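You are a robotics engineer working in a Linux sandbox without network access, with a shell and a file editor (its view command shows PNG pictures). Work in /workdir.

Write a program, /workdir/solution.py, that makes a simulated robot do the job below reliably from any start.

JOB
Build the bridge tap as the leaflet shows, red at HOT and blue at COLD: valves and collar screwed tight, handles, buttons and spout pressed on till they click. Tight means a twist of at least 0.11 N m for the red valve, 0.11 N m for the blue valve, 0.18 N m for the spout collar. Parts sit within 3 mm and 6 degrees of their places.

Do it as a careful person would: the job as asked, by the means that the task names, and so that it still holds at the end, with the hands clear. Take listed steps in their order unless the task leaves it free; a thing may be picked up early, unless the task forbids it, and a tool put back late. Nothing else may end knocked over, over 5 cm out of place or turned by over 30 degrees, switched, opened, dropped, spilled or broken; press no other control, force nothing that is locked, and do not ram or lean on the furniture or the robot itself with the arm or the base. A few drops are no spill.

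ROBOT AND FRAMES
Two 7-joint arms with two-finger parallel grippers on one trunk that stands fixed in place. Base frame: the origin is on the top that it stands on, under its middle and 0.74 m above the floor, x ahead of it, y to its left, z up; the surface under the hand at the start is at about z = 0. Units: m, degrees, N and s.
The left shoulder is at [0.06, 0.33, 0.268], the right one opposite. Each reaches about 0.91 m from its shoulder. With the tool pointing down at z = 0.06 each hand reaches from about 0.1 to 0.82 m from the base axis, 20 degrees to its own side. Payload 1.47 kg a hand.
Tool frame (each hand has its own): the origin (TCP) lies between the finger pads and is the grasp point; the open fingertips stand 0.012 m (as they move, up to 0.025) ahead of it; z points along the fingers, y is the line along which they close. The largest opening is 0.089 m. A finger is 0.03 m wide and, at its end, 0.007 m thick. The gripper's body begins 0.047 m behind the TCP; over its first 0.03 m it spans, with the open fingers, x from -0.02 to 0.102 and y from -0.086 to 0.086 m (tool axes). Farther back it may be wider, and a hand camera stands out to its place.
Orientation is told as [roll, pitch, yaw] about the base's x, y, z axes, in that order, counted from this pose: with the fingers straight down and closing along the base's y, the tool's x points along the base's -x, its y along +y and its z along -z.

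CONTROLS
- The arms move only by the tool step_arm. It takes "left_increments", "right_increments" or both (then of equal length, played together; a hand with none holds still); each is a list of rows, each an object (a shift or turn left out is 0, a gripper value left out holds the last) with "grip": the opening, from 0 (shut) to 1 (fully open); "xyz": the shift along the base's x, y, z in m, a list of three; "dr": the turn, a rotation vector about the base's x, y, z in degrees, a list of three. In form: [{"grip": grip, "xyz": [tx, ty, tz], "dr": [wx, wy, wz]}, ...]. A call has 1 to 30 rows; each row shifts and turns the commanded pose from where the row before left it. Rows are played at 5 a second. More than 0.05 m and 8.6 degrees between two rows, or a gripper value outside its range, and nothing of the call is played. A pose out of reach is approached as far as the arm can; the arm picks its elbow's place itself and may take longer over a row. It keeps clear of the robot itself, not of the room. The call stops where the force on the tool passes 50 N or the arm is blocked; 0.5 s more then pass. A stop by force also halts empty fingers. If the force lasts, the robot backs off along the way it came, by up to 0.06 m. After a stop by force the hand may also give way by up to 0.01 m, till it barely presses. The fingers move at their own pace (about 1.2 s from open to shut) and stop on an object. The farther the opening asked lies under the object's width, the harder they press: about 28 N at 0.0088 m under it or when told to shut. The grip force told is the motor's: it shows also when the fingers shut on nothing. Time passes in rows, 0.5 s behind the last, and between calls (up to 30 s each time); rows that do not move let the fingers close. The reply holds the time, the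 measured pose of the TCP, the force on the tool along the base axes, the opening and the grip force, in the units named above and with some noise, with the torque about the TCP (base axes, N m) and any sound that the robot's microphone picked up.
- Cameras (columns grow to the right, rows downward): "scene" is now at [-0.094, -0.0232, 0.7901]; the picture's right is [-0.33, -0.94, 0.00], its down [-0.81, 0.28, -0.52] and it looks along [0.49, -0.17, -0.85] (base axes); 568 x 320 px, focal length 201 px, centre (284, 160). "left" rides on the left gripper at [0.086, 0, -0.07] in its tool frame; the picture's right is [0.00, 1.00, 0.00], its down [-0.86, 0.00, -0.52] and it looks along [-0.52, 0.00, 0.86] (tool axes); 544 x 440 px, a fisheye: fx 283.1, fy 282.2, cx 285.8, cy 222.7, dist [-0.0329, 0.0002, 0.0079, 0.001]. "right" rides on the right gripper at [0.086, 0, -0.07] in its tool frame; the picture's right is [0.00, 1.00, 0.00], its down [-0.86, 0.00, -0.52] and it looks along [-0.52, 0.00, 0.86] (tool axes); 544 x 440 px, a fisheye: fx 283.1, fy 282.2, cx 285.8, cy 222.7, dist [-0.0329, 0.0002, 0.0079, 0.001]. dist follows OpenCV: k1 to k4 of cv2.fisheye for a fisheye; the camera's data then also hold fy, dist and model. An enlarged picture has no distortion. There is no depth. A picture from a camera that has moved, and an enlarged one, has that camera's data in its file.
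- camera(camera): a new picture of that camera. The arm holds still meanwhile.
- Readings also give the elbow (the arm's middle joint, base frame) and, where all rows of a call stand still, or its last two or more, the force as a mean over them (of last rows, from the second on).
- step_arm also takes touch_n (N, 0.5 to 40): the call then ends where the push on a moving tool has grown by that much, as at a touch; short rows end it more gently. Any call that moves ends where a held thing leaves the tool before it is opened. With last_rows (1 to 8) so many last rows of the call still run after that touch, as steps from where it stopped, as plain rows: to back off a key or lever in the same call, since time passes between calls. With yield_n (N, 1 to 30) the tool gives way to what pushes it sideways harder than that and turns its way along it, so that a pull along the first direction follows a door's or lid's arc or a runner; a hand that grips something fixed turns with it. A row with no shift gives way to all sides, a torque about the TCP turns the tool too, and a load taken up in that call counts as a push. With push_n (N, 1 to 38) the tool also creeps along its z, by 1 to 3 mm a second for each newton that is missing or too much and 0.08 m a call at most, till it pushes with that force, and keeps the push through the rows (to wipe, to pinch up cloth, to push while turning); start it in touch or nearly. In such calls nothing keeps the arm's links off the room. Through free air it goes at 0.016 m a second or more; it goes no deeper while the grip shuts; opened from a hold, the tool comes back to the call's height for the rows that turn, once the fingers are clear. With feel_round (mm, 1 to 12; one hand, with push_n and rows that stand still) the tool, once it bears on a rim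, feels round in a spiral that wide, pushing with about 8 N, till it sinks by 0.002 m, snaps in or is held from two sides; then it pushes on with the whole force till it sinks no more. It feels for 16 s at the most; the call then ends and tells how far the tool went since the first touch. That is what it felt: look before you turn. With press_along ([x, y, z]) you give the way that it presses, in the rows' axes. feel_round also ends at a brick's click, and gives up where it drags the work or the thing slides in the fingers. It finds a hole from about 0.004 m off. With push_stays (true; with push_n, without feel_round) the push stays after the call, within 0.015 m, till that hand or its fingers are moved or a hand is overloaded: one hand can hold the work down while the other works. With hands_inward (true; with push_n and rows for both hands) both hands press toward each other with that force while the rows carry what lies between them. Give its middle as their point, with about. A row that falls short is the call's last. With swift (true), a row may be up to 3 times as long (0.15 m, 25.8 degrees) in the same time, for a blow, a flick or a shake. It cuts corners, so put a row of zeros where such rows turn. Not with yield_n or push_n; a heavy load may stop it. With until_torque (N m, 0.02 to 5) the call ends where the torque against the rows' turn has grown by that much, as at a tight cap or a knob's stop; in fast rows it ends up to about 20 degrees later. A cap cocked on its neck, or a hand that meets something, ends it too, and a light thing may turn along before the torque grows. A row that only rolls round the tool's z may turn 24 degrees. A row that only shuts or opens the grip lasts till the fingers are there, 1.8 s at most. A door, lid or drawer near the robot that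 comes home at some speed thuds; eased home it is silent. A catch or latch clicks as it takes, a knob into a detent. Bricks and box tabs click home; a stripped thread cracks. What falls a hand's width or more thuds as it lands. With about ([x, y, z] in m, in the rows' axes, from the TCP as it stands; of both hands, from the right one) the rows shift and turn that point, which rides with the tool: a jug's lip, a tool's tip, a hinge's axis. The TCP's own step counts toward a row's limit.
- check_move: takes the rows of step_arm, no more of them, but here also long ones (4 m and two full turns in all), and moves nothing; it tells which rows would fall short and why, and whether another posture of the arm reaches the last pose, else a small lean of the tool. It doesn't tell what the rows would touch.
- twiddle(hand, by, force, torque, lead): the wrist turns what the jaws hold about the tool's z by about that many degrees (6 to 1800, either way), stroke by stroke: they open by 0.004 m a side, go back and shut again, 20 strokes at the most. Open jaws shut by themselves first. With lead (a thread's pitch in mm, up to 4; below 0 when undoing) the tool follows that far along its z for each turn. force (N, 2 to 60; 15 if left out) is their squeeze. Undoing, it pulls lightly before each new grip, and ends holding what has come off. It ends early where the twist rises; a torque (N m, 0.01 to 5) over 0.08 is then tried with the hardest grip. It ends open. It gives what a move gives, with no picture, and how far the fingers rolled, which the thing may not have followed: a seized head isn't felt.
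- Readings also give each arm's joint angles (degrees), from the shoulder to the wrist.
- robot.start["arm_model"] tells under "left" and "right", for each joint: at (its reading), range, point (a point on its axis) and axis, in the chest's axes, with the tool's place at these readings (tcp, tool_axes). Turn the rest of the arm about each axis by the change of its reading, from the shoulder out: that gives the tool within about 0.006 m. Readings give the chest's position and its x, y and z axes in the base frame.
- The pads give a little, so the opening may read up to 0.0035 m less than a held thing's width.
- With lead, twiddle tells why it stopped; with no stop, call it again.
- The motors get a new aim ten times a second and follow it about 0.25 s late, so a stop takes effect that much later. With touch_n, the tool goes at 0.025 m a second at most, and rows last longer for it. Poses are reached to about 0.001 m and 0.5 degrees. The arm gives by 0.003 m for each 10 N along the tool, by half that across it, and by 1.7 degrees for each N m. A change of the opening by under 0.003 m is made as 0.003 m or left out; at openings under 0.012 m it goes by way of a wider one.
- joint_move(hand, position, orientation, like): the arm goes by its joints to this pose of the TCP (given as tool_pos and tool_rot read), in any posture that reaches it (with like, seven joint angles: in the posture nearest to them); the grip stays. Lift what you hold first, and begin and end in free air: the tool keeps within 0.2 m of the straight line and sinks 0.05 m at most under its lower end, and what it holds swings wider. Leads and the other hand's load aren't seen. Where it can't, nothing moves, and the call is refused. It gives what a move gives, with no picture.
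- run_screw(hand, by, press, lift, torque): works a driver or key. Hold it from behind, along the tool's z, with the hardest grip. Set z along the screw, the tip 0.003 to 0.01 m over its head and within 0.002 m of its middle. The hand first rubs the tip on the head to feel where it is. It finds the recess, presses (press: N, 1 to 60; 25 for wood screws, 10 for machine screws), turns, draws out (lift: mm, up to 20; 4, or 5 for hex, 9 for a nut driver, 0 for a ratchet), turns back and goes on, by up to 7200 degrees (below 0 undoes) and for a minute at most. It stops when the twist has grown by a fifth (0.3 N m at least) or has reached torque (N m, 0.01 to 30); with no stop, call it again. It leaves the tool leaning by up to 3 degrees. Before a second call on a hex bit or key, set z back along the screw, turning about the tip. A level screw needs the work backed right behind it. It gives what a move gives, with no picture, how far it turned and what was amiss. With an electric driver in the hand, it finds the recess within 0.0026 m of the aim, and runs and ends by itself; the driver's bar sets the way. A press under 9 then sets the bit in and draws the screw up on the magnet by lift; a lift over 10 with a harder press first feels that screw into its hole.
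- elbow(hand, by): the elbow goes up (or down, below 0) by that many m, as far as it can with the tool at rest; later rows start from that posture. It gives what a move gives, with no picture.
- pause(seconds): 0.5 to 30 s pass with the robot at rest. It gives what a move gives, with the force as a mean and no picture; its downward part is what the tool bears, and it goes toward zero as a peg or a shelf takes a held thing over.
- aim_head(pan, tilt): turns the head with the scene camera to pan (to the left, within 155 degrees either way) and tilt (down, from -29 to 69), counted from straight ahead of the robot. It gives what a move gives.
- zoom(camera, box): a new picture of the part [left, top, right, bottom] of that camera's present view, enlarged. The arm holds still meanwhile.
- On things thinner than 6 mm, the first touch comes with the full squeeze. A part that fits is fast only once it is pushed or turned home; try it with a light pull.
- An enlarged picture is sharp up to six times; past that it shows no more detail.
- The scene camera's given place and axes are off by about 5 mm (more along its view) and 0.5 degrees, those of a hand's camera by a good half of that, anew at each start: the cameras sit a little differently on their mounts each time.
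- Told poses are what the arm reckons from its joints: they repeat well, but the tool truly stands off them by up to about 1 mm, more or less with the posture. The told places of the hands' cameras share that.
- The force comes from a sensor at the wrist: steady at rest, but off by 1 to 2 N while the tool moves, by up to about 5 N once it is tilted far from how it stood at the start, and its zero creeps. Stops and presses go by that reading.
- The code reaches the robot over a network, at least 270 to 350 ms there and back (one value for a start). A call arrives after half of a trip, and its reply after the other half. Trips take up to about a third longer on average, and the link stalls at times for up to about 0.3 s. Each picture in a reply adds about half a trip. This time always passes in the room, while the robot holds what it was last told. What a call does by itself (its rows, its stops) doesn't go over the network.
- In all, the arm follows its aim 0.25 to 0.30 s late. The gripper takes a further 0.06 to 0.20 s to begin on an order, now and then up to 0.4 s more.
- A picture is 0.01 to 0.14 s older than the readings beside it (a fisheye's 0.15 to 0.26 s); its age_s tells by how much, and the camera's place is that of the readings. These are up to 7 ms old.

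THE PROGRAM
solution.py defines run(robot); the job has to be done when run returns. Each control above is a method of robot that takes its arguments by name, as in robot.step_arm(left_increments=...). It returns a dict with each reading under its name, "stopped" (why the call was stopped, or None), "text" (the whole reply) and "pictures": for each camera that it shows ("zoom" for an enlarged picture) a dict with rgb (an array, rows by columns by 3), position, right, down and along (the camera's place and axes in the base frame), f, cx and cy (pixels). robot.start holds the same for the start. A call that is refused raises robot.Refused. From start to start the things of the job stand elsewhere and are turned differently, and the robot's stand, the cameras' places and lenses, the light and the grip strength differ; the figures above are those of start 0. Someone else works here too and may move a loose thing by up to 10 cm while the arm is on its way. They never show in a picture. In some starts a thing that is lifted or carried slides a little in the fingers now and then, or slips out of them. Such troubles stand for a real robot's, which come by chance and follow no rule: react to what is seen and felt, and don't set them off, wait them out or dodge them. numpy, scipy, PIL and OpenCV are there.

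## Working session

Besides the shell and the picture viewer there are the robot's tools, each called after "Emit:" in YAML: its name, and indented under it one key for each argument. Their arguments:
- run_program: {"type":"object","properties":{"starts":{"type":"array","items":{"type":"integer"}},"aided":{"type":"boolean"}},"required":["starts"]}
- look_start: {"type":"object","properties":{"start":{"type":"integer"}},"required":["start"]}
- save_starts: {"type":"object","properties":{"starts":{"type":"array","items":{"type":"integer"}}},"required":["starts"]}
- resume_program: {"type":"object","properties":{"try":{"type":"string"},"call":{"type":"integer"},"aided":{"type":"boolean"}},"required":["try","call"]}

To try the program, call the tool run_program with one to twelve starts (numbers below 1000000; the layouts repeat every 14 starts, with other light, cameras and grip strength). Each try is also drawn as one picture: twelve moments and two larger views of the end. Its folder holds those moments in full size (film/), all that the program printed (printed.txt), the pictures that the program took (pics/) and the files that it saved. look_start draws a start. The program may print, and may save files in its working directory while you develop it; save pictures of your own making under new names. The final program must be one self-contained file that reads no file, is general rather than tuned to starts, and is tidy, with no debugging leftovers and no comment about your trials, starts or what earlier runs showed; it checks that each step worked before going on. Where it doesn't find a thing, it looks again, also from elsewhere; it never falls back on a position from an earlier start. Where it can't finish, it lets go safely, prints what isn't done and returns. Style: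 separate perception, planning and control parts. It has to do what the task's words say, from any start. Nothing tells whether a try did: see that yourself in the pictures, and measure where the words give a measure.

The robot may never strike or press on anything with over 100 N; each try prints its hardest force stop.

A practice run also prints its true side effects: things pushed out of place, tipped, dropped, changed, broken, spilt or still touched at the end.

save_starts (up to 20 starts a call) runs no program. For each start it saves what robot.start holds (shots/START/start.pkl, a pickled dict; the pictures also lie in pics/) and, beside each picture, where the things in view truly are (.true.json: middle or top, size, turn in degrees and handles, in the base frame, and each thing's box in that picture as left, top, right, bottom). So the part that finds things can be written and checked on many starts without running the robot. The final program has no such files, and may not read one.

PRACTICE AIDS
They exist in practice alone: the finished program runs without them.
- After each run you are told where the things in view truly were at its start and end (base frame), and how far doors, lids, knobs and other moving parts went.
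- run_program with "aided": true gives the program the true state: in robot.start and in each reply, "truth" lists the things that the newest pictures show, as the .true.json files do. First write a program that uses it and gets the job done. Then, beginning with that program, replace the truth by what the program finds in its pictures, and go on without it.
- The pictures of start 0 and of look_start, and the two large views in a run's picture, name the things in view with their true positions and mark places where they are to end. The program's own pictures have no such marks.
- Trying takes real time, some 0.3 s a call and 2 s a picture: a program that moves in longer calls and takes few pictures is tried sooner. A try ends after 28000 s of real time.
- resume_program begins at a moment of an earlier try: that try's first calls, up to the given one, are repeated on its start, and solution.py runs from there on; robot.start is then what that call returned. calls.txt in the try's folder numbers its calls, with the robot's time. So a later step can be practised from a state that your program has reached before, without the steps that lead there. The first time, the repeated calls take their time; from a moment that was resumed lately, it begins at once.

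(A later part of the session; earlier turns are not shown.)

```bash
cd /workdir; cat src/d_zfind*; cat src/b_room*
```

```text
def grown(mask, pixels):
    return cv2.dilate(mask, np.ones((2 * int(pixels + 0.5) + 1,) * 2, np.uint8)) > 0


class Evidence:
    """What a view shows of each colour that neither the table nor the things known so far account for."""

    def __init__(self, view, table, things=()):
        self.view, self.things, self.explained = view, [], view.likeness[..., 0].copy()
        top = Shape([Prism(rectangle(*np.outer(table.half - 0.015, (-1, 1)).ravel() / MM), -1, 0)], 1)
        self.open = ~view.blind & (silhouette(view, top, table.place) > 0)
        self.open[[0, -1]] = self.open[:, [0, -1]] = False
        for shape, place in view.screens:
            self.open &= ~grown(silhouette(view, shape, place), 0.001 * view.scale(place[:3, 3]))
        self.gains = view.likeness - self.explained[..., None]
        self.gains[~self.open] = 0
        for thing in things:
            self.add(thing)

    def add(self, thing):
        """Accounts for a thing. Others may stand before its wooden parts, or be hidden behind it."""
        view, shape = self.view, thing.kind.shape
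        for colour in shape.colours:
            mask = silhouette(view, shape, thing.place, colour=colour)
            at = np.nonzero(grown(mask, (0.0015 + 0.015 * shape.radius) * view.scale(thing.middle)) & self.open)
            likeness = view.likeness[at]
            own = np.sqrt(likeness[:, COLOURS.index(colour)]) if colour == "wood" else 1
            self.explained[at] = np.maximum(self.explained[at], own)
            self.gains[at] = np.maximum(likeness - self.explained[at][:, None], 0)
        self.things.append(thing)

    def gain(self, points, colours, shifts=np.zeros(3)):
        """How much better these colours would explain the picture at these points, moved by each of the shifts."""
        view = self.view
        lens = view.camera[:3, :3] @ np.array([[view.f, 0, 0], [0, view.f, 0], [*(view.centre + 0.5), 1]])
        a, b = np.float32((points - view.eye) @ lens), np.float32(shifts @ lens)[..., None, :]
        depth = np.maximum(a[..., 2] + b[..., 2], 0.005)
        column, row = (np.clip((a[..., k] + b[..., k]) / depth, 0, view.size[k] - 1).astype(np.int32) for k in (0, 1))
        return np.float32(self.gains.ravel()[(row * view.size[0] + column) * len(COLOURS) + colours])

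    def near(self, points, kind):
        """Which points appear close to unexplained pixels of a kind's main colour."""
        view, colour = self.view, np.bincount(kind.shape.skin[2]).argmax()
        step = 1 + int(0.0015 * view.f / view.eye[2])
        blur = 1 + int(kind.shape.radius * view.f / view.eye[2] / step)
        news = cv2.blur(np.maximum(np.float32(self.gains[::step, ::step, colour]), 0), (blur, blur))
        pixels = view.project(points)
        return view.shows(pixels) & (view.read(news, np.minimum(pixels / step, np.array(news.shape[::-1]) - 1)) > 0.08)


def floor_under(points, kind, upright, things):
    """The height at which a thing of a kind would rest at each of these points."""
    floor = np.zeros(len(points))
    for thing in things:
        top = thing.kind.shape.pieces[0]
        if top.colour == "wood" and kind.holds:
            over = top.holds(apply(inverse(thing.place), points * (1, 1, 0) + UP * top.high / 2), 0)
            floor[over] = thing.kind.hole[2] if upright and kind.bed is thing.kind else top.high
    return floor


def settled(shape, T, floor):
    """A pose moved up or down till the shape rests at a height."""
    return raised(T, floor - (shape.cloud @ T[2, :3]).min() - T[2, 3])


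def shown(view, shape, T, stride):
    """The surface samples of a shape that face a view, their colours, and the areas that they present to it."""
    points, normals, colours, area = shape.skin
    points, eye = points[::stride], apply(inverse(T), view.eye)
    nearness = np.linalg.norm(eye - shape.middle) / np.linalg.norm(eye - points, axis=1)
    areas = (unit(eye - points) * normals[::stride]).sum(1) * nearness ** 2 * area * stride
    index = np.flatnonzero(areas > 0)
    index = index[~shape.hides(points[index], eye)]
    return points[index], colours[::stride][index], areas[index]


def spacing_of(kind):
    """How closely the table is searched for a kind of thing."""
    return float(np.clip(kind.shape.radius / 12, 0.004, 0.02))


def sharpened(evidences, thing):
    """A thing slid and turned a little, to where it explains most."""
    shape, T = thing.kind.shape, thing.place
    pivot, swings = pose(shape.middle), (0, -1, 1, -2, 2) if abs(T[2, 2]) < 0.7 or thing.kind.period else (0,)
    steps = np.array(list(itertools.product(range(-2, 3), range(-2, 3), [0], [0], [0], swings)), float)
    steps[:, 5] *= 1.5 / shape.radius
    for size in (0.7, 0.35, 0.18):
        poses, gains = nudged(T @ pivot, steps * size * spacing_of(thing.kind)) @ inverse(pivot), 0
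        for evidence in evidences:
            points, colours, areas = shown(evidence.view, shape, T, 1)
            gains = gains + evidence.gain(apply(poses, points), colours) @ areas
        T = poses[gains.argmax()]
    return Thing(thing.kind, T)


def holes_for(kind, things):
    """The places where a thing of a kind can stand in one of these things."""
    holes = [apply(thing.place @ turned(UP, turn), thing.kind.hole)
             for thing in things if thing.kind is kind.bed for turn in (0, 180)]
    return np.reshape(holes, (-1, 3))


def rest_poses(kind, tilt, roll, pitch):
    """The poses, about a pitch apart round the vertical, in which a thing rests so on the table at the origin."""
    rest = spin((0, 1, 0), tilt) @ spin(UP, roll)
    rest = settled(kind.shape, pose(-rest @ kind.shape.middle * (tilt != 0), rest), 0)
    period = 360 if tilt % 180 else kind.period
    return [turned(UP, yaw) @ rest for yaw in np.linspace(0, period, max(1, round(period / pitch)), endpoint=False)]


def sightings(evidences, kind, rests, table, bases):
    """Rough poses at which a thing of a kind would explain much, each with the area that it would."""
    points, normals, colours, area = kind.shape.skin
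    spacing, found = spacing_of(kind), []
    grid = table.cells(spacing)
    for tilt, roll in rests:
        poses = rest_poses(kind, tilt, roll, np.degrees(1.3 * spacing / kind.shape.radius) + 5)
        rest, cells = poses[0], grid + UP * floor_under(grid, kind, False, bases)[:, None]
        if kind.bed and tilt == 0:
            cells = np.vstack([holes_for(kind, bases), cells[:0 if kind is SPOUT else None]])
        middles = cells + UP * apply(rest, kind.shape.middle)[2]
        cells = cells[np.any([evidence.near(middles, kind) for evidence in evidences], axis=0)]
        some = np.flatnonzero(normals @ rest[2, :3] > -0.4)[::9]
        gains, whole = np.zeros((2, len(poses), len(cells)))
        for evidence in evidences:
            sight = np.float32(unit(evidence.view.eye - cells) * area * 9)
            for k, T in enumerate(poses):
                facing = np.maximum(sight @ np.float32(T[:3, :3] @ normals[some].T), 0)
                gains[k] += (evidence.gain(apply(T, points[some]), colours[some], cells) * facing).sum(1)
                whole[k] = np.maximum(whole[k], facing.sum(1))
        gains[gains < (0.1 if usual(Thing(kind, rest)) else 0.3) * whole] = 0
        for _ in range(8):
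            if gains.max(initial=0) > 0:
                k, cell = np.unravel_index(gains.argmax(), gains.shape)
                found.append((gains[k, cell], Thing(kind, shifted(poses[k], cells[cell]))))
                gains[:, np.linalg.norm(cells - cells[cell], axis=1) < min(0.6 * kind.shape.radius, 0.05)] = 0
    return sorted(found, key=lambda sighting: -sighting[0])


def resting(thing, T, floor):
    """The place function for a thing that rests at a height and may slide, turn and rock."""
    kind, axis = thing.kind, T[:3, 2]
    lying = abs(axis[2]) < 0.7
    turns = [UP * np.degrees(0.003 / kind.shape.radius)] if lying or kind.period else []
    if lying and kind is not SPOUT:
        turns += [unit(np.cross(UP, axis)) * 4] + [axis * 15] * (kind.period > 0)
    elif kind.bed and not lying:
        turns += [(1.5, 0, 0), (0, 1.5, 0)]
    place, count = freed(T, np.eye(3)[:2] * 0.003, turns, kind.shape.middle)
    return (lambda numbers: settled(kind.shape, place(numbers), floor)), count


def refined(views, thing, others, slacks=()):
    """A thing moved from a rough pose to where its edges are in the views, after a search as wide as each slack."""
    shape, T, screens = thing.kind.shape, thing.place, [other.screen for other in others]
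    floor = floor_under(T[None, :3, 3], thing.kind, T[2, 2] > 0.7, others)[0]
    for slack in slacks:
        offsets = np.linspace(-slack, slack, 11)
        steps = np.array(list(itertools.product(offsets, offsets, [0], [0], [0], offsets / shape.radius)))
        T = best_supported([Trace(view, shape, T, screens, most=100) for view in views], nudged(T, steps), slack / 8)
    for reaches in ((0.004, 0.003, 0.002), (0.002, 0.0012, 0.0008)):
        traces = [Trace(view, shape, T, screens, most=150) for view in views]
        T = fit(traces, *resting(thing, T, floor), reaches)[0]
    return Thing(thing.kind, T)


def propped(thing, others):
    """Whether a thing can stay as it is: the spout stands only in a hole of its block."""
    misses = np.linalg.norm(holes_for(thing.kind, others) - thing.place[:3, 3], axis=1)
    return thing.kind is not SPOUT or thing.place[2, 2] < 0.7 or misses.min(initial=1) < 0.01


@dataclass
class Rating:
    """How a view bears out a thing.

    seen is the share of it in sight, colour and edges tell how well these agree, clear is the share
    of its surroundings that is accounted for, and news the share of it that nothing else explains.
    """
    seen: float = 0.0
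    colour: float = 0.0
    edges: float = 0.0
    clear: float = 0.0
    news: float = 0.0
    area: float = 0.0

    @property
    def fair(self):
        return self.seen > 0.4 and self.edges > 0.38 and (self.colour > 0.5 or self.colour > 0.35 and self.edges > 0.55)

    @property
    def good(self):
        return self.fair and self.news > 0.12

    @property
    def sure(self):
        return self.good and self.seen > 0.85 and self.clear > 0.75 and self.edges > 0.45

    @property
    def merit(self):
        return self.news * self.area * self.edges ** 2 * self.clear


def rate(evidence, thing):
    view, screens = evidence.view, [other.screen for other in evidence.things]
    points, colours, areas = shown(view, *thing.screen, 3)
    index, trace = unhidden(view, apply(thing.place, points), screens), Trace(view, *thing.screen, screens, most=150)
    if len(index) == 0 or len(trace) < 10 or not propped(thing, evidence.things):
        return Rating()
    points, colours, weights = apply(thing.place, points[index]), colours[index], areas[index]
    likeness = view.read(view.likeness, view.project(points))[np.arange(len(index)), colours]
    rim, normals = trace.drawn(thing.place)
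    halo = np.vstack([rim + normals * side * 0.003 * trace.scale for side in (-1, 1)])
    mask = silhouette(view, *thing.screen)
    inside = [view.read(mask, halo + off * 0.002 * trace.scale) for off in np.vstack([np.eye(2), -np.eye(2)])]
    halo = halo[~np.any(inside, axis=0) & view.read(evidence.open, halo)]
    return Rating(weights.sum() / areas.sum(), weights @ likeness / weights.sum(),
                  trace.support(thing.place, 0.0006).mean(),
                  np.mean(view.read(evidence.explained, halo) > 0.25) if len(halo) else 1.0,
                  weights @ evidence.gain(points, colours) / weights.sum(), weights.sum())


def usual(thing):
    """Whether a thing rests as it was set out, and not as it may after a fall."""
    return thing.place[2, 2] > 0.7 or not thing.kind.falls


def winners(evidence, guesses):
    """Lets rough guesses compete for the unexplained pixels; gives those that hold."""
    queue, won = [(0.8 * gain, thing, None) for gain, thing in guesses], []
    while queue:
        _, thing, rivals = queue.pop(max(range(len(queue)), key=lambda k: queue[k][0]))
        if rivals is None:
            points, colours, areas = shown(evidence.view, *thing.screen, 7)
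            if evidence.gain(apply(thing.place, points), colours) @ areas <= 0.1 * areas.sum():
                continue
            roughs = [sharpened([evidence], thing)] + ([thing] if thing.trust > 0 else [])
            thing = max((refined([evidence.view], rough, evidence.things) for rough in roughs),
                        key=lambda option: rate(evidence, option).merit)
        rating = rate(evidence, thing)
        if rating.good and rivals == len(won):
            thing.trust = rating.sure + rating.seen * rating.edges * rating.clear
            evidence.add(thing)
            won.append(thing)
        elif rating.good:
            queue.append((rating.merit * (1 if usual(thing) else 0.7), thing, len(won)))
    return won


def slid(evidence, thing, slack):
    """A thing slid level, by up to a slack, to where it explains most in a view; and the area that it explains."""
    offsets = np.linspace(-slack, slack, 17)
    shifts = np.array(list(itertools.product(offsets, offsets, [0])))
    points, colours, areas = shown(evidence.view, *thing.screen, 3)
    gains = evidence.gain(apply(thing.place, points), colours, shifts) @ areas
    return Thing(thing.kind, shifted(thing.place, shifts[gains.argmax()])), gains.max()


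def snapped(evidence, thing):
    """A thing slid level and turned a little about the vertical, till it lies on the edges in a view."""
    shape, T, screens = thing.kind.shape, thing.place, [other.screen for other in evidence.things]
    slides, twists = range(-7, 8), np.arange(-2, 3) / shape.radius
    steps = np.array(list(itertools.product(slides, slides, [0], [0], [0], twists)))
    trace, pivot = Trace(evidence.view, shape, T, screens, most=100), pose(shape.middle)
    T = best_supported([trace], nudged(T @ pivot, steps * MM) @ inverse(pivot), 0.0007,
                       0.01 * len(trace) * np.linalg.norm(steps[:, :2], axis=1))
    for reaches in ((0.002, 0.0012), (0.0012, 0.0008, 0.0005)):
        place = freed(T, np.eye(3)[:2] * 0.002, [UP * np.degrees(0.0008 / shape.radius)], shape.middle)
        T = fit([Trace(evidence.view, shape, T, screens)], *place, reaches)[0]
    return Thing(thing.kind, T)


def likely_poses(evidences, guess):
    """The ways in which a thing may rest near where it is thought to; each as a list of how each view has it."""
    kind, near = guess.kind, guess.middle
    if kind is SPOUT and usual(guess):
        yield [refined([evidence.view], guess, evidence.things, (0.004,)) for evidence in evidences]
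    foot = near * (1, 1, 0) + UP * floor_under(near[None], kind, False, evidences[0].things)
    for tilt, roll in kind.rests + kind.falls:
        things = [Thing(kind, shifted(T, foot - apply(T, kind.shape.middle) * (1, 1, 0)))
                  for T in rest_poses(kind, tilt, roll, 10)]
        found = [[slid(evidence, thing, 0.01 + kind.shape.radius / 8) for evidence in evidences] for thing in things]
        gains = np.array([sum(gain for _, gain in row) for row in found])
        peaks = np.flatnonzero((gains >= np.roll(gains, 1)) & (gains >= np.roll(gains, -1)))
        for k in peaks[np.argsort(-gains[peaks])][:3]:
            yield [snapped(evidence, thing) for evidence, (thing, _) in zip(evidences, found[k])]


def examined(evidences, thing):
    """A thing that may have fallen, as it rests by views from several sides; or None if they do not bear it out."""
    options = [(things, [rate(*pair) for pair in zip(evidences, things)])
               for things in likely_poses(evidences, thing)]
    things, ratings = max(options, key=lambda option: sum(rating.merit for rating in option[1]))
    good = [(evidence.view.eye, one) for evidence, one, rating in zip(evidences, things, ratings) if rating.fair]
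    if not good:
        return None
    middle = np.mean([one.middle for _, one in good], axis=0)
    across = np.array([np.eye(3) - np.outer(*[unit(one.middle - eye)] * 2) for eye, one in good])
    crossing = np.linalg.solve(across.sum(0) + 0.01 * np.eye(3),
                               sum(A @ (one.middle - middle) for A, (_, one) in zip(across, good)))
    best = things[np.argmax([rating.merit for rating in ratings])]
    return Thing(thing.kind, shifted(best.place, middle + crossing * (abs(crossing[2]) > 0.004) - best.middle), 1.5)


def strays(evidence, kind, table):
    """A fallen thing of a kind, found by its edges where its colour is left unexplained; as a list of one or none."""
    tried = []
    for _, guess in sightings([evidence], kind, kind.rests + kind.falls, table, evidence.things):
        if len(tried) < 4 and all(apart(guess.middle, point) > 0.01 for point in tried):
            tried.append(guess.middle)
            thing = examined([evidence], guess)
            if thing and rate(evidence, thing).good:
                thing.trust = 0.7
                evidence.add(thing)
                return [thing]
    return []


def labelled(views, tap):
    """The tap's pose with its labels on the -x side, and the sign of y at HOT; 0 if they cannot be read."""
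    spots = np.array(list(itertools.product(np.linspace(-7, 7, 6), np.linspace(-18, 18, 12), [0]))) * MM
    readings = []
    for T, hot in itertools.product((tap.place, tap.place @ turned(UP, 180)), (1, -1)):
        score = 0.0
        for view, (side, colour) in itertools.product(views, ((hot, "red"), (-hot, "blue"))):
            points = apply(T, spots + LABEL * (1, side, 1))
            pixels = view.project(points[unhidden(view, points, [tap.screen])])
            score += view.read(view.likeness, pixels)[:, COLOURS.index(colour)].sum() / len(spots)
        readings.append((score, T, hot))
    second, best = sorted(readings, key=lambda reading: reading[0])[-2:]
    return best[1], best[2] * (best[0] > 0.25 + 2 * second[0])


class Obstacles:
    """Rounded boxes to keep clear of."""

    def __init__(self, blocks):
        places, halves, corners = (np.array(column) for column in zip(*blocks))
        self.centres, self.axes, self.halves, self.corners = places[:, :3, 3], places[:, :3, :3], halves, corners
        self.radii = np.linalg.norm(halves, axis=1) + corners

    def clearance(self, spheres, far=0.04):
        """How far each sphere is from the nearest box; far at the most."""
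        flat = spheres.reshape(-1, 4)
        low, high = (flat[:, :3] - flat[:, 3:]).min(0, initial=9), (flat[:, :3] + flat[:, 3:]).max(0, initial=-9)
        outside = np.linalg.norm(np.clip(self.centres, low, high) - self.centres, axis=1)
        near = np.flatnonzero(outside < self.radii + far)
        i, k = np.nonzero(cdist(flat[:, :3], self.centres[near]) < flat[:, 3:] + self.radii[near] + far)
        k = near[k]
        q = np.abs(np.einsum("ni,nij->nj", flat[i, :3] - self.centres[k], self.axes[k])) - self.halves[k]
        side = np.hypot(*np.maximum(q[:, :2], 0).T) + np.minimum(q[:, :2].max(1), 0) - self.corners[k]
        gap = np.hypot(np.maximum(side, 0), np.maximum(q[:, 2], 0)) + np.minimum(np.maximum(side, q[:, 2]), 0)
        least = np.full(len(flat), far)
        np.minimum.at(least, i, gap - flat[i, 3])
        return least.reshape(spheres.shape[:-1])


class Table:
    """The table top: x runs towards the wall behind it."""

    def __init__(self, place, depth, width):
        self.place, self.half = place, np.array([depth, width]) / 2

    def inside(self, points):
        """How far points are within the table's edges."""
        return (self.half - np.abs(apply(inverse(self.place), points)[..., :2])).min(-1)

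    def cells(self, spacing):
        """Points spread evenly over the top."""
        x, y = (np.arange(spacing - half, half - spacing / 2, spacing) for half in self.half)
        return apply(self.place, np.stack(np.meshgrid(x, y, [0.0]), -1).reshape(-1, 3))

    def blocks(self):
        """The top itself, the wall behind it and whatever stands at its ends."""
        x, y = self.half
        return [(self.place @ pose(centre), half, 0.0) for centre, half in (
            ((0, 0, -0.5), (2, 2, 0.5)), ((x + 0.48, 0, 1), (0.5, 2, 1)),
            ((0, y + 0.55, 0), (2, 0.5, 0.2)), ((0, -y - 0.55, 0), (2, 0.5, 0.2)))]


def blocks_of(things):
    return [(thing.place @ place, half, corner) for thing in things for place, half, corner in thing.kind.shape.blocks]
```

```bash
cd /workdir; cat src/d_zworld*; cat src/d_table*
```

```text
def share_seen(view, thing, others):
    """How much of the side that a thing turns to a view is in sight."""
    points, _, areas = shown(view, *thing.screen, 7)
    index = unhidden(view, apply(thing.place, points), [other.screen for other in others if other is not thing])
    return areas[index].sum() / max(areas.sum(), 1e-9)


def overlap(a, b):
    """Whether two things cannot both be where they are thought to be."""
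    return any(one.kind.shape.holds(apply(inverse(one.place) @ two.place, two.kind.shape.skin[0][::7]), 0).mean() > 0.2
               for one, two in ((a, b), (b, a)) if one.kind is not two.kind.bed)


def in_fingers(view, thing, tool):
    """A part moved to where a view shows it between the fingers, and the share of its edges that agree.

    It has most likely kept its pose, but it may have slid and swung about the pads, and rolled a little.
    The smaller it is, the less its size in the picture tells of how far away it is.
    """
    kind, shape, (x, y, z), guesses = thing.kind, thing.kind.shape, tool[:3, :3].T, []
    pads = pose(apply(tool, (0, 0, fingertip(kind.holds[0].width) - 0.01)))
    sight, rolls = unit(pads[:3, 3] - view.eye), (0, -6, 6, -12, 12) if kind is HANDLE else (0,)
    slides = np.array(list(itertools.product(range(-6, 7), range(-8, 9), range(-1, 2)))) * (0.0015, 0.0015, 0.06)
    motions = nudged(pads, np.c_[slides[:, :2] @ (x, z), np.outer(slides[:, 2], y)]) @ inverse(pads)
    shifts = (np.cross(y, sight) * 0.002, y * 0.0005, sight * min(2.5 * shape.radius ** 2, 0.002))

    def fitted(T):
        turns = [y * 3, x * (2 if kind is HANDLE else 0.7), z * 0.7] + [T[:3, 2] * 10] * (kind.period == 60)
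        for reaches in ((0.002, 0.0012), (0.0012, 0.0008, 0.0005)):
            trace = Trace(view, shape, T)
            T, share = fit([trace], *freed(T, shifts, turns, apply(inverse(T), pads[:3, 3])), reaches)
        step = difference(T @ pose(shape.middle), thing.place @ pose(shape.middle))
        unlikely = (0.003 * min(np.degrees(np.linalg.norm(step[3:])), 25) + 3 * min(np.linalg.norm(step[:3]), 0.012)
                    + 0.3 / shape.radius * min(abs(step[:3] @ sight), 0.003))
        return trace.support(T, 0.0004).mean() + 0.3 * share - unlikely if len(trace) else 0.0, share, T

    for swing, roll in itertools.product(range(-60, 61, 10), rolls):
        T = nudged(pads, np.r_[0, 0, 0, np.radians(swing * y + roll * x)]) @ inverse(pads) @ thing.place
        trace, unlikely = Trace(view, shape, T, most=120), 0.003 * min(np.hypot(swing, roll), 25)
        if len(trace) >= 20:
            support = trace.support(motions @ T, 0.0006).mean(1) - np.linalg.norm(slides * (6, 6, 0.1), axis=1)
            guesses.append((support.max() - unlikely, motions[support.argmax()] @ T))
    starts = [thing.place] + [T for _, T in sorted(guesses, key=lambda guess: -guess[0])[:4]]
    best = max(map(fitted, starts), key=lambda found: found[0])
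    off = (best[2] @ pose(shape.middle))[:3, 3] - thing.middle
    deeper = [fitted(shifted(best[2], sight * depth)) for depth in (-0.0025, 0.0025, -off @ sight)]
    _, share, T = max([best, *deeper], key=lambda found: found[0])
    return Thing(kind, T), share


class World:
    """What is known of the table and of the things on it.

    loose holds the blocks and the parts that lie about, mounted the parts on the tap by their seats,
    unsure a part that may be on its seat, and fallen the kinds that may not be standing as they were set out.
    """

    def __init__(self, table):
        self.table, self.tap, self.leaflet, self.hot = table, None, None, 0
        self.loose, self.mounted, self.unsure, self.fallen = [], {}, [], set()

    @property
    def built(self):
        return [self.tap, *self.mounted.values()] if self.tap else []

    @property
    def fixed(self):
        return self.built + ([self.leaflet] if self.leaflet else [])

    @property
    def things(self):
        return self.fixed + self.loose

    def blocks(self, without=None):
        likely = self.unsure + [thing for thing in self.loose if thing.trust > 0.3 or thing.kind is SPOUT]
        return self.table.blocks() + blocks_of(thing for thing in self.fixed + likely if thing is not without)

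    def needed(self, kind):
        """How many things of a kind are not on the tap yet."""
        return kind.count - sum(seat.kind is kind for seat in self.mounted)

    def known(self, kind):
        """The loose things of a kind, the most trusted first."""
        return sorted((thing for thing in self.loose if thing.kind is kind), key=lambda thing: -thing.trust)

    def missing(self):
        return [kind for kind in BLOCKS + PARTS if len(self.known(kind)) < self.needed(kind)]

    def upset(self, thing):
        """Whether a thing may be resting in a way that one view cannot tell from another."""
        return thing.kind in self.fallen and bool(thing.kind.falls)

    def forget(self, thing):
        self.loose = [other for other in self.loose if other is not thing]

    def seat_pose(self, seat, height):
        """The pose of a part on its seat, turned as on the leaflet, with its foot at a height."""
        return self.tap.place @ pose((0, seat.side * self.hot * PILLAR_SPACING, height), spin(UP, 180))

    def learn_ground(self, view):
        """Tells a view the tone of the table; false if it shows too little of it."""
        cells = self.table.cells(np.clip(view.eye[2] / 30, 0.005, 0.02))
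        cells = cells[view.sees(view.project(cells))]
        cells = cells[::1 + len(cells) // 1000]
        cells = cells[unhidden(view, cells, [thing.screen for thing in self.things])]
        if len(cells) >= 15:
            view.ground = view.commonest_tone(view.project(cells))
        return view.ground is not None

    def find_fixtures(self, views):
        """Looks for the tap and the leaflet in several views at once."""
        evidences, found = [Evidence(view, self.table) for view in views], []

        def merit(thing):
            ratings = [rate(evidence, thing) for evidence in evidences]
            return sum(rating.merit for rating in ratings if rating.seen > 0.3 and rating.edges > 0.35)

        for kind, slacks in ((TAP, (0.012,)), (LEAFLET, (0.04, 0.012))):
            guesses = sightings(evidences, kind, kind.rests, self.table, [])[:4]
            things = [refined(views, sharpened(evidences, guess), found, slacks) for _, guess in guesses]
            best = max(things, key=merit, default=None)
            if best is None or merit(best) <= 0:
                return
            found.append(best)
            for evidence in evidences:
                evidence.add(best)
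        self.tap, self.leaflet = found
        self.read_labels(views)

    def read_labels(self, views):
        self.tap.place, self.hot = labelled(views, self.tap)

    def update(self, view):
        """Takes in what a view shows of the loose things; gives those that it bears out."""
        if not self.learn_ground(view):
            return []
        evidence, kept, guesses = Evidence(view, self.table, self.fixed), [], []
        for thing in self.loose:
            seen = share_seen(view, thing, self.things)
            if seen > 0.75:
                guesses.append(thing)
            elif seen < 0.3 or not 0 < rate(evidence, thing).colour < 0.3:
                kept.append(thing)
        for thing in kept:
            if thing.trust > 1 or thing.kind in BLOCKS:
                evidence.add(thing)
        won = []
        for kinds in (BLOCKS, PARTS):
            found = [(np.inf, thing) for thing in guesses if thing.kind in kinds]
            for kind in (kind for kind in kinds if self.needed(kind)):
                rests = kind.rests + (kind.falls if kind in self.fallen else ())
                found += sightings([evidence], kind, rests, self.table, evidence.things)
            won += winners(evidence, found)
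        for kind in (kind for kind in PARTS if kind in self.fallen and kind.falls):
            if sum(thing.kind is kind for thing in evidence.things) < kind.count:
                won += strays(evidence, kind, self.table)
        won = [new for new in won if not any(old.trust > new.trust and overlap(old, new) for old in kept)]
        faint = [old for old in guesses if old.trust > 0.6 and rate(evidence, old).news > 0.25]
        kept += [Thing(old.kind, old.place, old.trust - 0.6) for old in faint]
        self.loose = won + [old for old in kept if not any(overlap(old, new) for new in won)]
        return won

    def reconsider(self, views, thing):
        """Puts in the place of a thing that may have fallen what close views make of it; gives that, or None.

        It takes views from several sides to tell how the thing rests: a single one only tells where.
        """
        self.loose = [other for other in self.loose if other.kind is not thing.kind or not overlap(other, thing)]
        evidences, new = [Evidence(view, self.table, self.things) for view in views if self.learn_ground(view)], None
        if len(views) > 1 and evidences:
            new = examined(evidences, thing)
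        elif evidences:
            new = snapped(evidences[0], thing)
            new = Thing(new.kind, new.place, thing.trust) if rate(evidences[0], new).fair else None
        self.loose += [new] if new else []
        return new

    def align(self, view, seat, screens=()):
        """Moves the tap, and what is on it, to where a close view of a seat shows it.

        Gives by how much higher it seems in this view, and the share of its edges that agree.
        """
        frame, screens = self.seat_pose(seat, seat.mouth), [thing.screen for thing in self.things] + list(screens)
        traces = [Trace(view, *thing.screen, screens, frame, 400 if thing is self.tap else 150) for thing in self.built]
        traces = [trace for trace in traces if len(trace)]
        count, fits = sum(map(len, traces)), []
        if count < 25:
            return 0.0, 0.0
        for height in (-2, 0, 2):
            steps = np.array(list(itertools.product(range(-5, 6), range(-5, 6), [height], [0], [0], [0]))) * MM
            T = best_supported(traces, nudged(frame, steps), 0.0006, 10 * np.linalg.norm(steps, axis=1) * count)
            for reaches in ((0.002, 0.0012, 0.0008), (0.0008, 0.0005), (0.0005, 0.0004)):
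                T, share = fit(traces, *freed(T, np.diag((0.004, 0.004, 0.0015)), np.diag((0.2, 0.2, 0.07))), reaches)
            sharp = sum(trace.support(T, 0.0002).sum() for trace in traces) / count
            fits.append((sharp - 10 * np.linalg.norm((T - frame)[:3, 3]), share, T))
        _, share, T = max(fits, key=lambda found: found[0])
        if share <= 0.4:
            return 0.0, share
        pivot, step = pose(frame[:3, 3]), difference(T, frame)
        motion = nudged(pivot, step * (1, 1, 0, 0, 0, 1)) @ inverse(pivot)
        for thing in self.built:
            thing.place = motion @ thing.place
        return step[2], share

    def on_seat(self, view, seat, rise):
        """The part as a close view shows it on its seat, upright or askew; None if it is not seen there."""
        leans = [np.radians(lean) * level(way) for lean in (9, 18, 27) for way in range(0, 360, 30)]
        thing, support = self.best_on_seat(view, seat, rise, [np.zeros(3)])
        bare = self.bareness(view, seat, rise)
        if max(support, bare) < 0.5:
            askew, better = self.best_on_seat(view, seat, rise, leans)
            if better > max(support + 0.1, 0.42):
                thing, support = askew, better
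        return thing if support > np.clip(bare, 0.3, 0.55) else None

    def bareness(self, view, seat, rise):
        """How well a view bears out the edges of the tap that a part on its seat would hide."""
        screens = [(thing.kind.shape, raised(thing.place, rise)) for thing in self.built]
        place, support = self.seat_pose(seat, seat.rest + rise), []
        for screen in screens:
            trace = Trace(view, *screen, screens, place, most=2000)
            trace.keep(seat.kind.shape.hides(trace.points, apply(inverse(place), view.eye)))
            support += list(trace.support(place, 0.0006)) if len(trace) else []
        return np.mean(support) if len(support) >= 10 else 0.0

    def best_on_seat(self, view, seat, rise, leans):
        """The pose on a seat, near one of these leans, that a view bears out best, and how well it does."""
        shape, period, screens = seat.kind.shape, seat.kind.period, [thing.screen for thing in self.built]
        mouth, best = self.seat_pose(seat, seat.mouth + rise), (0.0, self.seat_pose(seat, seat.rest))
        turns = range(0, period, 15) if period < 360 else range(-45, 46, 15)
        slides = np.arange(-3, 4) * MM
        twists = np.radians(np.arange(-6, 7, 6 if period < 360 else 2) if period else [0])
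        depths = np.arange(seat.mouth - seat.home, -0.004, -0.006)
        sways = np.radians(np.linspace(-2, 2, 5) if seat.kind is SPOUT and len(leans) == 1 else [0])
        steps = np.array(list(itertools.product([0], [0], slides, sways, sways, twists)))
        for lean, turn, depth in itertools.product(leans, turns or [0], depths):
            T = nudged(mouth, np.r_[0, 0, 0, lean]) @ pose(-UP * depth, spin(UP, turn))
            trace = Trace(view, shape, T, screens, most=150)
            if len(trace) >= 10:
                poses = T @ nudged(np.eye(4), steps)
                support = trace.support(poses, 0.0006).mean(1)
                best = max(best, (support.max(), poses[support.argmax()]), key=lambda found: found[0])
        T, slack = best[1], 1 if len(leans) == 1 else 4
        for _ in range(2):
            trace = Trace(view, shape, T, screens)
            place = freed(T, np.diag((0.0003 * slack, 0.0003 * slack, 0.002)),
                          [(slack, 0, 0), (0, slack, 0)] + [UP * 3] * (period > 0))
            T = fit([trace], *place, (0.0015, 0.001, 0.0006))[0]
        return Thing(seat.kind, raised(T, -rise)), float(trace.support(T, 0.0006).mean()) if len(trace) else 0.0


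def longest_gain(values):
    """The first and last index of the run of values with the greatest sum."""
    sums = np.r_[0, np.cumsum(values)]
    last = int((sums - np.minimum.accumulate(sums)).argmax())
    return int(sums[:last + 1].argmin()), max(last - 1, 0)


def find_table(view, feet):
    """The table top: the rectangle that has the colour seen around the robot's mast, and that its feet stand on."""
    axis = np.arange(-1.5, 1.5, 0.01)
    grid = np.stack(np.meshgrid(axis, axis, [0.0], indexing="ij"), -1)[:, :, 0]
    near = view.project(grid[np.hypot(grid[..., 0] - 0.15, grid[..., 1]) < 0.3])
    tone = view.commonest_tone(near[view.sees(near)])
    alike = np.linalg.norm((view.tones - tone) * (0.1, 1, 1), axis=2) < 0.085
    evidence = np.where(view.blind, 0, np.where(alike, 1, -0.7)).astype(np.float32)

    def best_at(yaw):
        pixels = view.project(grid @ spin(UP, yaw).T)
        cells = view.sample(evidence, pixels) * view.shows(pixels) - 0.02
        y0, y1 = 120, 180
        for _ in range(3):
            x0, x1 = longest_gain(cells[:, y0:y1 + 1].sum(1))
            y0, y1 = longest_gain(cells[x0:x1 + 1].sum(0))
        return cells[x0:x1 + 1, y0:y1 + 1].sum(), yaw, axis[[x0, y0]], axis[[x1, y1]]

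    yaw = max((best_at(yaw) for yaw in range(-45, 45, 3)), key=lambda found: found[0])[1]
    _, yaw, low, high = max((best_at(yaw + d / 2) for d in range(-5, 6)), key=lambda found: found[0])
    if (high - low).min() < 0.3:
        raise Trouble("the table was not found")
    feet = (feet @ spin(UP, yaw))[:, :2]
    low, high = np.minimum(low, feet.min(0) - 0.1), np.maximum(high, feet.max(0) + 0.1)
    centre, (depth, width) = spin(UP, yaw) @ np.r_[(low + high) / 2, 0], high - low + 0.01
    if depth > width:
        yaw, depth, width = yaw + 90, width, depth
    return Table(pose(centre, spin(UP, yaw if level(yaw) @ centre > 0 else yaw + 180)), depth, width)
```

```bash
cd /workdir; cat src/i_crew*; cat src/g_look*; cat rp.py; grep -n "spout" runs/040_start86/out.txt | head -40 | cut -c1-260
```

```text
class Crew:
    """Moves the two arms through the world, one at a time while the other waits, and looks at things."""

    def __init__(self, robot):
        self.link, self.rng = Link(robot), np.random.default_rng(0)
        self.hands, scene = self.link.hands, robot.start["pictures"]["scene"]
        view = View(scene, camera_pose(scene), np.vstack([hand.spheres for hand in self.hands]))
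        table = find_table(view, np.array([hand.arm.shoulder for hand in self.hands]))
        self.world, self.calibrated, self.hints = World(table), set(), []
        self.cells = table.cells(0.035)
        self.interest = np.exp(-(np.linalg.norm(self.cells - table.place[:3, 3] / 2, axis=1) / 0.7) ** 2)
        self.busy = self.interest ** 4
        self.berths = {hand: self.berth_for(hand) for hand in self.hands}

    def berth_for(self, hand):
        space = self.space(hand, FULL_GAP, hand.other.spheres)
        return plan_berth(space, hand.joints, self.world.table, self.cells, self.busy)

    def space(self, hand, gap, other=None, load=None, without=None):
        """The free space of a hand; unless its spheres are given, the other arm is taken to be at its berth."""
        other = hand.other.arm.spheres(self.berths[hand.other], hand.other.gap) if other is None else other
        return Space(hand.arm, other, self.world.blocks(without), gap, load, -1.0 if self.world.leaflet else 0.27)

    def travel(self, hand, posture):
        load = cover_of(*hand.load.screen) if hand.load else None
        for hop in (0.9, 0.5, 0.3, 0.2):
            route = self.space(hand, hand.gap, hand.other.spheres, load).route(hand.joints, posture, self.rng)
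            if route is None:
                break
            with contextlib.suppress(Refusal):
                if hand.follow(route, hop):
                    return
        raise NoWay(f"the {hand.side} arm found no way")

    def parked(self, hand):
        return np.linalg.norm(hand.spheres - hand.arm.spheres(self.berths[hand], hand.gap), axis=1).max() < 0.07

    def park(self, hand):
        """Takes an arm to its berth, or to a new one if the way there is barred by now."""
        if not self.parked(hand):
            try:
                self.travel(hand, self.berths[hand])
            except NoWay:
                self.berths[hand] = self.berth_for(hand)
                self.travel(hand, self.berths[hand])

    def send(self, hand, posture, gap=None):
        """Gets the other arm out of the way, sets the fingers and takes an arm to a posture."""
        self.park(hand.other)
        if gap is not None and gap < hand.gap:
            hand.grip(gap)
        self.travel(hand, posture)
        if gap is not None and gap > hand.gap + 0.002:
            hand.grip(gap)

    def visit(self, chains, gap, without=None):
        """Takes the hand that does it best to the start of one of these chains of tool poses; gives both."""
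        plans = [(hand, *self.space(hand, gap, without=without).postures(chains, hand.joints)) for hand in self.hands]
        hand, postures, costs = min(plans, key=lambda plan: plan[2].min())
        if not np.isfinite(costs).any():
            raise NoWay("neither hand can get to the work")
        self.send(hand, postures[costs.argmin()], gap)
        return hand, chains[costs.argmin()]

    def go_looking(self, hands, eyes, cells, interest):
        """Takes one of the hands to where it sees most of interest; gives it and the cells in sight, or Nones."""
        screens, options = Obstacles(blocks_of(self.world.fixed) + MAST.blocks), []
        for hand in hands:
            space = self.space(hand, LOOKING_GAP)
            gain, posture, seen = best_lookout(space, hand.joints, screens, eyes, cells, interest)
            options.append((gain * (0.9 if self.parked(hand) else 1), hand, posture, seen))
        for gain, hand, posture, seen in sorted(options, key=lambda option: -option[0]):
            with contextlib.suppress(NoWay):
                if gain > 0:
                    self.send(hand, posture, LOOKING_GAP)
                    if hand not in self.calibrated and hand.calibrate():
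                        self.calibrated.add(hand)
                    return hand, seen
        return None, None

    def look_wide(self, hands, height):
        """A view of the part of the table that has been seen least, or None."""
        eyes = self.world.table.cells(0.14) + UP * height
        hand, seen = self.go_looking(hands, eyes, self.cells, self.interest)
        self.interest = self.interest * (self.rng.uniform(0.1, 1, len(self.cells)) if hand is None else 1 - 0.9 * seen)
        self.interest /= self.interest.max()
        return hand and hand.look_about()

    def look_near(self, hands, point, radius, offsets):
        """A view of what is within a radius of a point on the table, from one of these offsets; or None."""
        foot = point * (1, 1, 0)
        cells = np.array([foot] + [foot + share * radius * level(way) for share in (0.15, 0.33, 0.65)
                                   for way in range(0, 360, 60)])
        hand, seen = self.go_looking(hands, point + offsets, cells, np.repeat((4.0, 1.5, 0.7, 0.3), (1, 6, 6, 6)))
        return hand.look(point, radius) if hand and seen[0] else None

    def inspect(self, point):
        """The loose things that are seen around a point from near by."""
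        ring = np.array([level(way) for way in self.rng.uniform(0, 60) + np.arange(0, 360, 60)])
        for height, reach in ((0.29, 0.06), (0.4, 0.15)):
            view = self.look_near(self.hands, point, 0.14, reach * ring + UP * height)
            if view:
                return self.world.update(view)
        return []

    def look_round(self, point, radius):
        """Views of what is within a radius of a point on the table, from up to three sides."""
        views = []
        for side in self.rng.uniform(0, 120) + np.array([0, 120, 240]):
            offsets = np.array([(height + radius) * (UP + 0.55 * level(side + off))
                                for height in (0.15, 0.24) for off in (0, -35, 35)])
            views.append(self.look_near(self.hands, point, radius, offsets))
        return [view for view in views if view]

    def read_labels(self):
        """Looks at the four corners of the tap's base, where its labels may be."""
        world, turn = self.world, self.rng.uniform(0, 60)
        corners = apply(world.tap.place, [LABEL * (x, y, 1) for x in (-1, 1) for y in (-1, 1)])
        eyes = np.array([corners.mean(0) + UP * 0.42 + 0.05 * level(turn + 60 * k) for k in range(6)])
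        hand, _ = self.go_looking(self.hands, eyes, corners, np.ones(4))
        view = hand and hand.look(corners.mean(0), 0.2)
        if view and world.learn_ground(view):
            world.read_labels([view])

    def survey(self):
        """Finds the tap, the leaflet and as many of the other things as can be found."""
        world, views = self.world, []
        for count in range(8):
            view = self.look_wide([self.hands[count]] if count < 2 else self.hands, 0.5)
            if view and world.learn_ground(view):
                views = views[-2:] + [view]
            if world.tap is None and count >= 1:
                world.find_fixtures(views)
            while world.tap and views:
                world.update(views.pop(0))
            if world.tap and not world.hot:
                self.read_labels()
            if world.hot and (count >= 3 or not world.missing()):
                break
        if not world.hot:
            raise Trouble("the tap with its labels was not found")
        if not world.known(SPOUT):
            with contextlib.suppress(Trouble):
                self.locate(SPOUT, looks=3)

    def wonder_about(self, point):
        """Makes the next search go to the surroundings of a point first."""
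        self.hints = [point * (1, 1, 0)]
        self.interest = 0.05 + np.exp(-(np.linalg.norm(self.cells - point * (1, 1, 0), axis=1) / 0.2) ** 2)

    def verify(self, thing):
        """A thing as it is seen from near by, and from several sides if it may have fallen; or None."""
        found = [new for new in self.inspect(thing.middle) if new.kind is thing.kind]
        best = max(found, key=lambda new: new.trust - 4 * apart(new.middle, thing.middle), default=None)
        if not self.world.upset(thing):
            return best
        best = best or thing
        return self.world.reconsider(self.look_round(best.middle, thing.kind.shape.radius + 0.035), best)

    def locate(self, kind, choice=0, looks=14):
        """A loose thing of a kind, freshly seen from near by."""
        world, checked = self.world, []
        for count in range(looks):
            known = world.known(kind)
            hints = self.hints + [thing.middle for thing in world.loose if thing.kind is kind.bed or thing.trust < 1]
            hints = [hint for hint in hints if all(apart(hint, point) > 0.05 for point in checked)]
            if known:
                thing = known[choice % len(known) if known[-1].trust > 1 else 0]
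                found = self.verify(thing)
                if found:
                    self.hints = []
                    return found
                self.wonder_about(thing.middle)
                thing.trust -= 1
                if thing.trust < -0.5:
                    world.forget(thing)
            elif hints and count % 3 != 1:
                checked.append(hints[0])
                self.inspect(hints[0])
            else:
                view = self.look_wide(self.hands, 0.5 if count < 5 else 0.36)
                if count >= 4:
                    world.fallen.add(kind)
                if view is not None:
                    world.update(view)
        raise Trouble(f"the {kind.name} was not found")


LOOKING_GAP = 0.016
MOUNT = pose((0.086, 0, -0.07), axes_from((-0.5172, 0, 0.8559), (0, 1, 0)))


def in_sight(camera, spheres, obstacles, cells):
    """Which points just above the table a hand's camera would see from a pose."""
    eye, local = camera[:3, 3], apply(inverse(camera), cells)
    seen = (np.abs(local[:, :2]).max(1) < 0.85 * local[:, 2]) & ~blocked(eye, cells, spheres + (0, 0, 0, 0.008))
    share = np.array([0.02, 0.04, 0.06, 0.08, 0.1, 0.15, 0.21])[:, None, None] / eye[2]
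    along = np.pad(cells[seen] * (1 - share) + eye * share, ((0, 0), (0, 0), (0, 1)), constant_values=0.006)
    seen[seen] = (obstacles.clearance(along, 0.001) > 0).all(0)
    return seen


def best_lookout(space, now, screens, eyes, cells, interest):
    """The posture with the camera at one of the eyes that shows most of interest: gain, posture and cells seen."""
    best = (0.0, None, None)
    eyes = eyes[np.linalg.norm(eyes - space.arm.shoulder, axis=1) < 0.75]
    if len(eyes) == 0:
        return best
    cameras = np.array([pose(eye, axes_from(-UP, level(turn))) for eye in eyes for turn in range(0, 360, 45)])
    tools = cameras @ inverse(MOUNT)
    free = (space.hand_clearance(tools) > 0.01) & space.within_reach(tools)
    cameras, tools = cameras[free], tools[free]
    grippers = carried(space.hand[space.bulky[len(space.arm.link):]], tools)
    gains = np.array([interest @ in_sight(camera, np.vstack([gripper, space.other]), screens, cells)
                      for camera, gripper in zip(cameras, grippers)])
    for batch in np.array_split(np.argsort(-gains), 1 + len(gains) // 24):
        if len(batch) == 0 or gains[batch[0]] * 0.85 <= best[0]:
            break
        for camera, posture, cost in zip(cameras[batch], *space.postures(tools[batch, None], now)):
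            if np.isfinite(cost):
                seen = in_sight(camera, np.vstack([space.arm.spheres(posture, space.gap), space.other]), screens, cells)
                best = max(best, (interest @ seen / (1 + 0.1 * cost), posture, seen), key=lambda found: found[0])
    return best


def plan_berth(space, now, table, cells, weights):
    """A posture in which an arm waits, as little as can be in the way of work at these points of the table."""
    postures = space.arm.poised(np.arange(-165, 170, 5))[:2].reshape(-1, 7)
    turns = np.linspace(space.arm.poised([space.arm.bearing(now)])[0], postures * np.eye(7)[0] + POISED[0], 12)
    room = np.minimum(space.clearance(turns.reshape(-1, 7)).reshape(12, -1).min(0), space.clearance(postures) - 0.015)
    spheres = place_cover(space.arm.frames(postures), space.arm.cover, space.arm.link)[:, space.arm.link >= 3]
    nearness = [np.exp(-cdist(cells[:, :2], arm[:, :2]).min(1) / 0.12) @ weights / weights.sum() for arm in spheres]
    outside = np.maximum(-0.15 - table.inside(space.arm.tool(postures)[:, :3, 3]), 0)
    return postures[(nearness + 0.2 * outside + 0.0002 * np.abs(postures[:, 0]) + (room < 0.005)).argmin()]


"""offline replay of a run's views"""
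import glob,pickle,numpy as np,cv2,sys,os,re
from PIL import Image
from dev import *
S=load()
KINDS={k.name:k for k in S.BLOCKS+S.PARTS+(S.TAP,S.LEAFLET)}
class Run:
    def __init__(s,name):
        s.dir=sorted(glob.glob('/workdir/runs/*%s'%name))[-1] if not os.path.isdir('/workdir/runs/'+name) else '/workdir/runs/'+name
        d=pickle.load(open(s.dir+'/log.pkl','rb')); s.meta={v['id']:v for v in d['views']}; s.events=d['events']
        s.pics=sorted(glob.glob(s.dir+'/pics/*_zoom.png'),key=lambda f:int(os.path.basename(f).split('_')[0]))
    def rgb(s,i):
        f=s.dir+'/v%03d.jpg'%i
        return np.array(Image.open(f if os.path.exists(f) else s.pics[i-1]).convert('RGB'))
    def view(s,i):
        if isinstance(i,tuple): return S.stitched([s.view(k) for k in i])
        m=s.meta[i]
        v=S.View(dict(rgb=s.rgb(i),f=m['f'],cx=m['cx'],cy=m['cy']),m['camera'],m['body'],[(S.fingers_shape(m['gap']),m['tool'])]); v.id=i
        return v
    def event(s,kind,view):
        return next(e for e in s.events if e['kind']==kind and (e['view']==view or isinstance(e['view'],tuple) and view in e['view']))
def thing(p): return S.Thing(KINDS[p[0]],p[1].copy(),p[2])
def world(d):
    w=S.World(S.Table(d['table'][0],*(2*d['table'][1]))); w.tap=d['tap'] and thing(d['tap']); w.leaflet=d['leaflet'] and thing(d['leaflet']); w.hot=d['hot']
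    w.loose=[thing(p) for p in d['loose']]; w.mounted={S.SEATS[k]:thing(p) for k,p in d['mounted'].items()}; w.fallen={KINDS[n] for n in d['fallen']}
    return w
def montage(ims,cols,out='m.png',size=544):
    ims=[cv2.resize(i,(size,size),interpolation=cv2.INTER_AREA) if i.shape[:2]!=(size,size) else i for i in ims]
    while len(ims)%cols: ims.append(np.zeros_like(ims[0]))
    cv2.imwrite(out,np.vstack([np.hstack(ims[k:k+cols]) for k in range(0,len(ims),cols)]))
def show(r,i,overlay=True):
    ev=[e for e in r.events if e['view']==i or isinstance(e['view'],tuple) and i in e['view']]
    v=r.view(ev[0]['view'] if ev else i); im=draw(S,v,[],gamma=0.8); held=[]
    for e in ev if overlay else []:
        if e['kind']=='held':
            t,sh=S.in_fingers(v,thing(e['thing']),v.screens[0][1]); held=[t.screen]; draw(S,v,[t.screen],col=(255,255,0),im=im)
        if e['kind']=='align':
            w=world(e['world']); seat=S.SEATS[e['seat']]; sc=[(seat.kind.shape,p) for p in e['screens']]
            z,_=w.align(v,seat,sc); bb=[(t.kind.shape,S.raised(t.place,z)) for t in w.built]; draw(S,v,bb,bb+sc,im=im)
        if e['kind']=='on_seat':
            w=world(e['world']); t=w.on_seat(v,S.SEATS[e['seat']],e['rise']); draw(S,v,[t.screen] if t else [],[x.screen for x in w.built],col=(255,0,255),im=im)
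        if e['kind']=='update':
            w=world(e['world']); draw(S,v,[t.screen for t in w.loose],col=(0,0,255),im=im); won=w.update(v); draw(S,v,[t.screen for t in won+w.fixed],im=im)
    cv2.putText(im,str(i),(5,20),0,0.7,(0,255,255),2)
    return im
if __name__=='__main__':
    a=sys.argv[1:]; plain='-p' in a; a=[x for x in a if x!='-p']; ims=[]
    for x in a:
        if not x.isdigit(): r=Run(x)
        else: ims.append(show(r,int(x),not plain))
    montage(ims,min(3,len(ims)) if len(ims)!=4 else 2)
5:  57.3  view (4, 5, 6, 7) 2.2s valve block 1.80, valve shroud 1.80, spout collar 1.76, valve shroud 1.67, cross handle 1.57, cross handle 1.51, blue valve 1.61, red button 1.86, blue button 1.86, red valve 0.49, nylon bush 1.59 | missing ['spout block', 'swa
6:  57.3  view (11, 12, 13, 14) 1.6s valve shroud 1.80, spout collar 1.87, valve shroud 1.78, nylon bush 1.59, red valve 0.51 | missing ['spout block', 'swan neck spout']
7:  77.2  view (15, 16, 17, 18) 3.3s valve block 1.73, cross handle 1.52, cross handle 1.58, red valve 1.59, blue valve 1.58 | missing ['spout block', 'swan neck spout']
8:  91.6  view (19, 20, 21, 22) 2.9s valve block 1.66, spout collar 1.88, cross handle 1.54, red button 1.83, blue valve 1.58, red valve 1.58, nylon bush 1.72, valve shroud 1.48, blue button 1.74 | missing ['spout block', 'swan neck spout']
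9: 109.5  view (23, 24, 25, 26) 2.5s valve block 1.67, cross handle 1.58, cross handle 1.58, red button 1.83, red valve 1.62, blue valve 1.57, blue button 1.78 | missing ['spout block', 'swan neck spout']
10: 126.7  view (27, 28, 29, 30) 1.9s valve shroud 1.82, nylon bush 1.79 | missing ['spout block', 'swan neck spout']
11: 140.0  view (31, 32, 33, 34) 2.7s valve block 1.77, spout collar 1.71, cross handle 1.56, blue valve 1.62, cross handle 1.52, red button 1.87, blue button 1.84 | missing ['spout block', 'swan neck spout']
13: 153.1  view 35 1.0s valve block 1.66, red valve 1.67, blue valve 0.56 | missing ['spout block', 'swan neck spout']
15: 167.5  view 36 2.2s red valve 1.72 | missing ['spout block', 'swan neck spout']
21: 207.2  view 39 1.2s red valve 1.66, cross handle 0.48, blue button 1.81, red button 1.75 | missing ['spout block', 'swan neck spout']
23: 219.0  view 40 1.2s red valve 1.73, red button 1.61 | missing ['spout block', 'swan neck spout']
40: 370.8  view 47 1.2s valve block 1.78, blue valve 1.71, cross handle 1.58, blue button 1.75 | missing ['spout block', 'swan neck spout']
42: 399.7  view 48 1.0s valve block 1.60, blue valve 1.76 | missing ['spout block', 'swan neck spout']
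48: 435.5  view 51 1.2s blue valve 1.69, cross handle 0.48, red button 1.78, blue button 1.80 | missing ['spout block', 'swan neck spout']
50: 444.3  view 52 0.6s blue valve 1.70 | missing ['spout block', 'swan neck spout']
67: 656.5  view 59 0.9s valve shroud 1.84 | missing ['spout block', 'swan neck spout']
69: 671.3  view 60 0.6s valve shroud 1.80 | missing ['spout block', 'swan neck spout']
72: 692.2  view 61 1.2s valve shroud 1.85, nylon bush 1.61 | missing ['spout block', 'swan neck spout']
74: 710.3  view 62 0.7s valve shroud 1.79 | missing ['spout block', 'swan neck spout']
86: 759.7  view 67 1.1s valve shroud 1.87, spout collar 1.86 | missing ['spout block', 'swan neck spout']
88: 771.7  view 68 0.5s valve shroud 1.80 | missing ['spout block', 'swan neck spout']
101: 825.1  view 73 0.6s cross handle 1.60 | missing ['spout block', 'swan neck spout']
103: 832.9  view 74 0.6s cross handle 1.62 | missing ['spout block', 'swan neck spout']
122: 929.9  view 81 0.8s cross handle 1.58, blue button 1.71, red button 1.74 | missing ['spout block', 'swan neck spout']
124: 938.9  view 82 0.6s cross handle 1.64 | missing ['spout block', 'swan neck spout']
140:1005.3  view 87 0.5s blue button 1.82, red button 1.82 | missing ['spout block', 'swan neck spout']
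142:1024.2  view 88 0.5s red button 1.81 | missing ['spout block', 'swan neck spout']
160:1082.3  view 95 1.0s valve block 1.80, blue button 1.80 | missing ['spout block', 'swan neck spout']
162:1096.0  view 96 1.1s blue button 1.84 | missing ['spout block', 'swan neck spout']
180:1180.5  view 103 0.4s nylon bush 1.79 | missing ['spout block', 'swan neck spout']
182:1220.0  view 104 0.9s nylon bush 1.52 | missing ['spout block', 'swan neck spout']
188:1255.3  view 107 0.4s spout collar 1.70, nylon bush 1.74 | missing ['spout block', 'swan neck spout']
190:1266.5  view 108 0.5s nylon bush 1.64 | missing ['spout block', 'swan neck spout']
203:1311.4 ===== spout collar call 738 [307, 187]
204:1321.8  view 113 0.4s spout collar 1.84 | missing ['spout block', 'swan neck spout']
206:1332.0  view 114 0.4s spout collar 1.83 | missing ['spout block', 'swan neck spout']
222:1469.0 ===== swan neck spout call 828 [307, 187]
223:1488.6  view (121, 122, 123, 124) 1.0s valve block 1.65 | missing ['spout block', 'swan neck spout']
224:1501.4  view (125, 126, 127, 128) 0.8s  | missing ['spout block', 'swan neck spout']
225:1515.2  view (129, 130, 131, 132) 0.9s valve block 1.76 | missing ['spout block', 'swan neck spout']
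```

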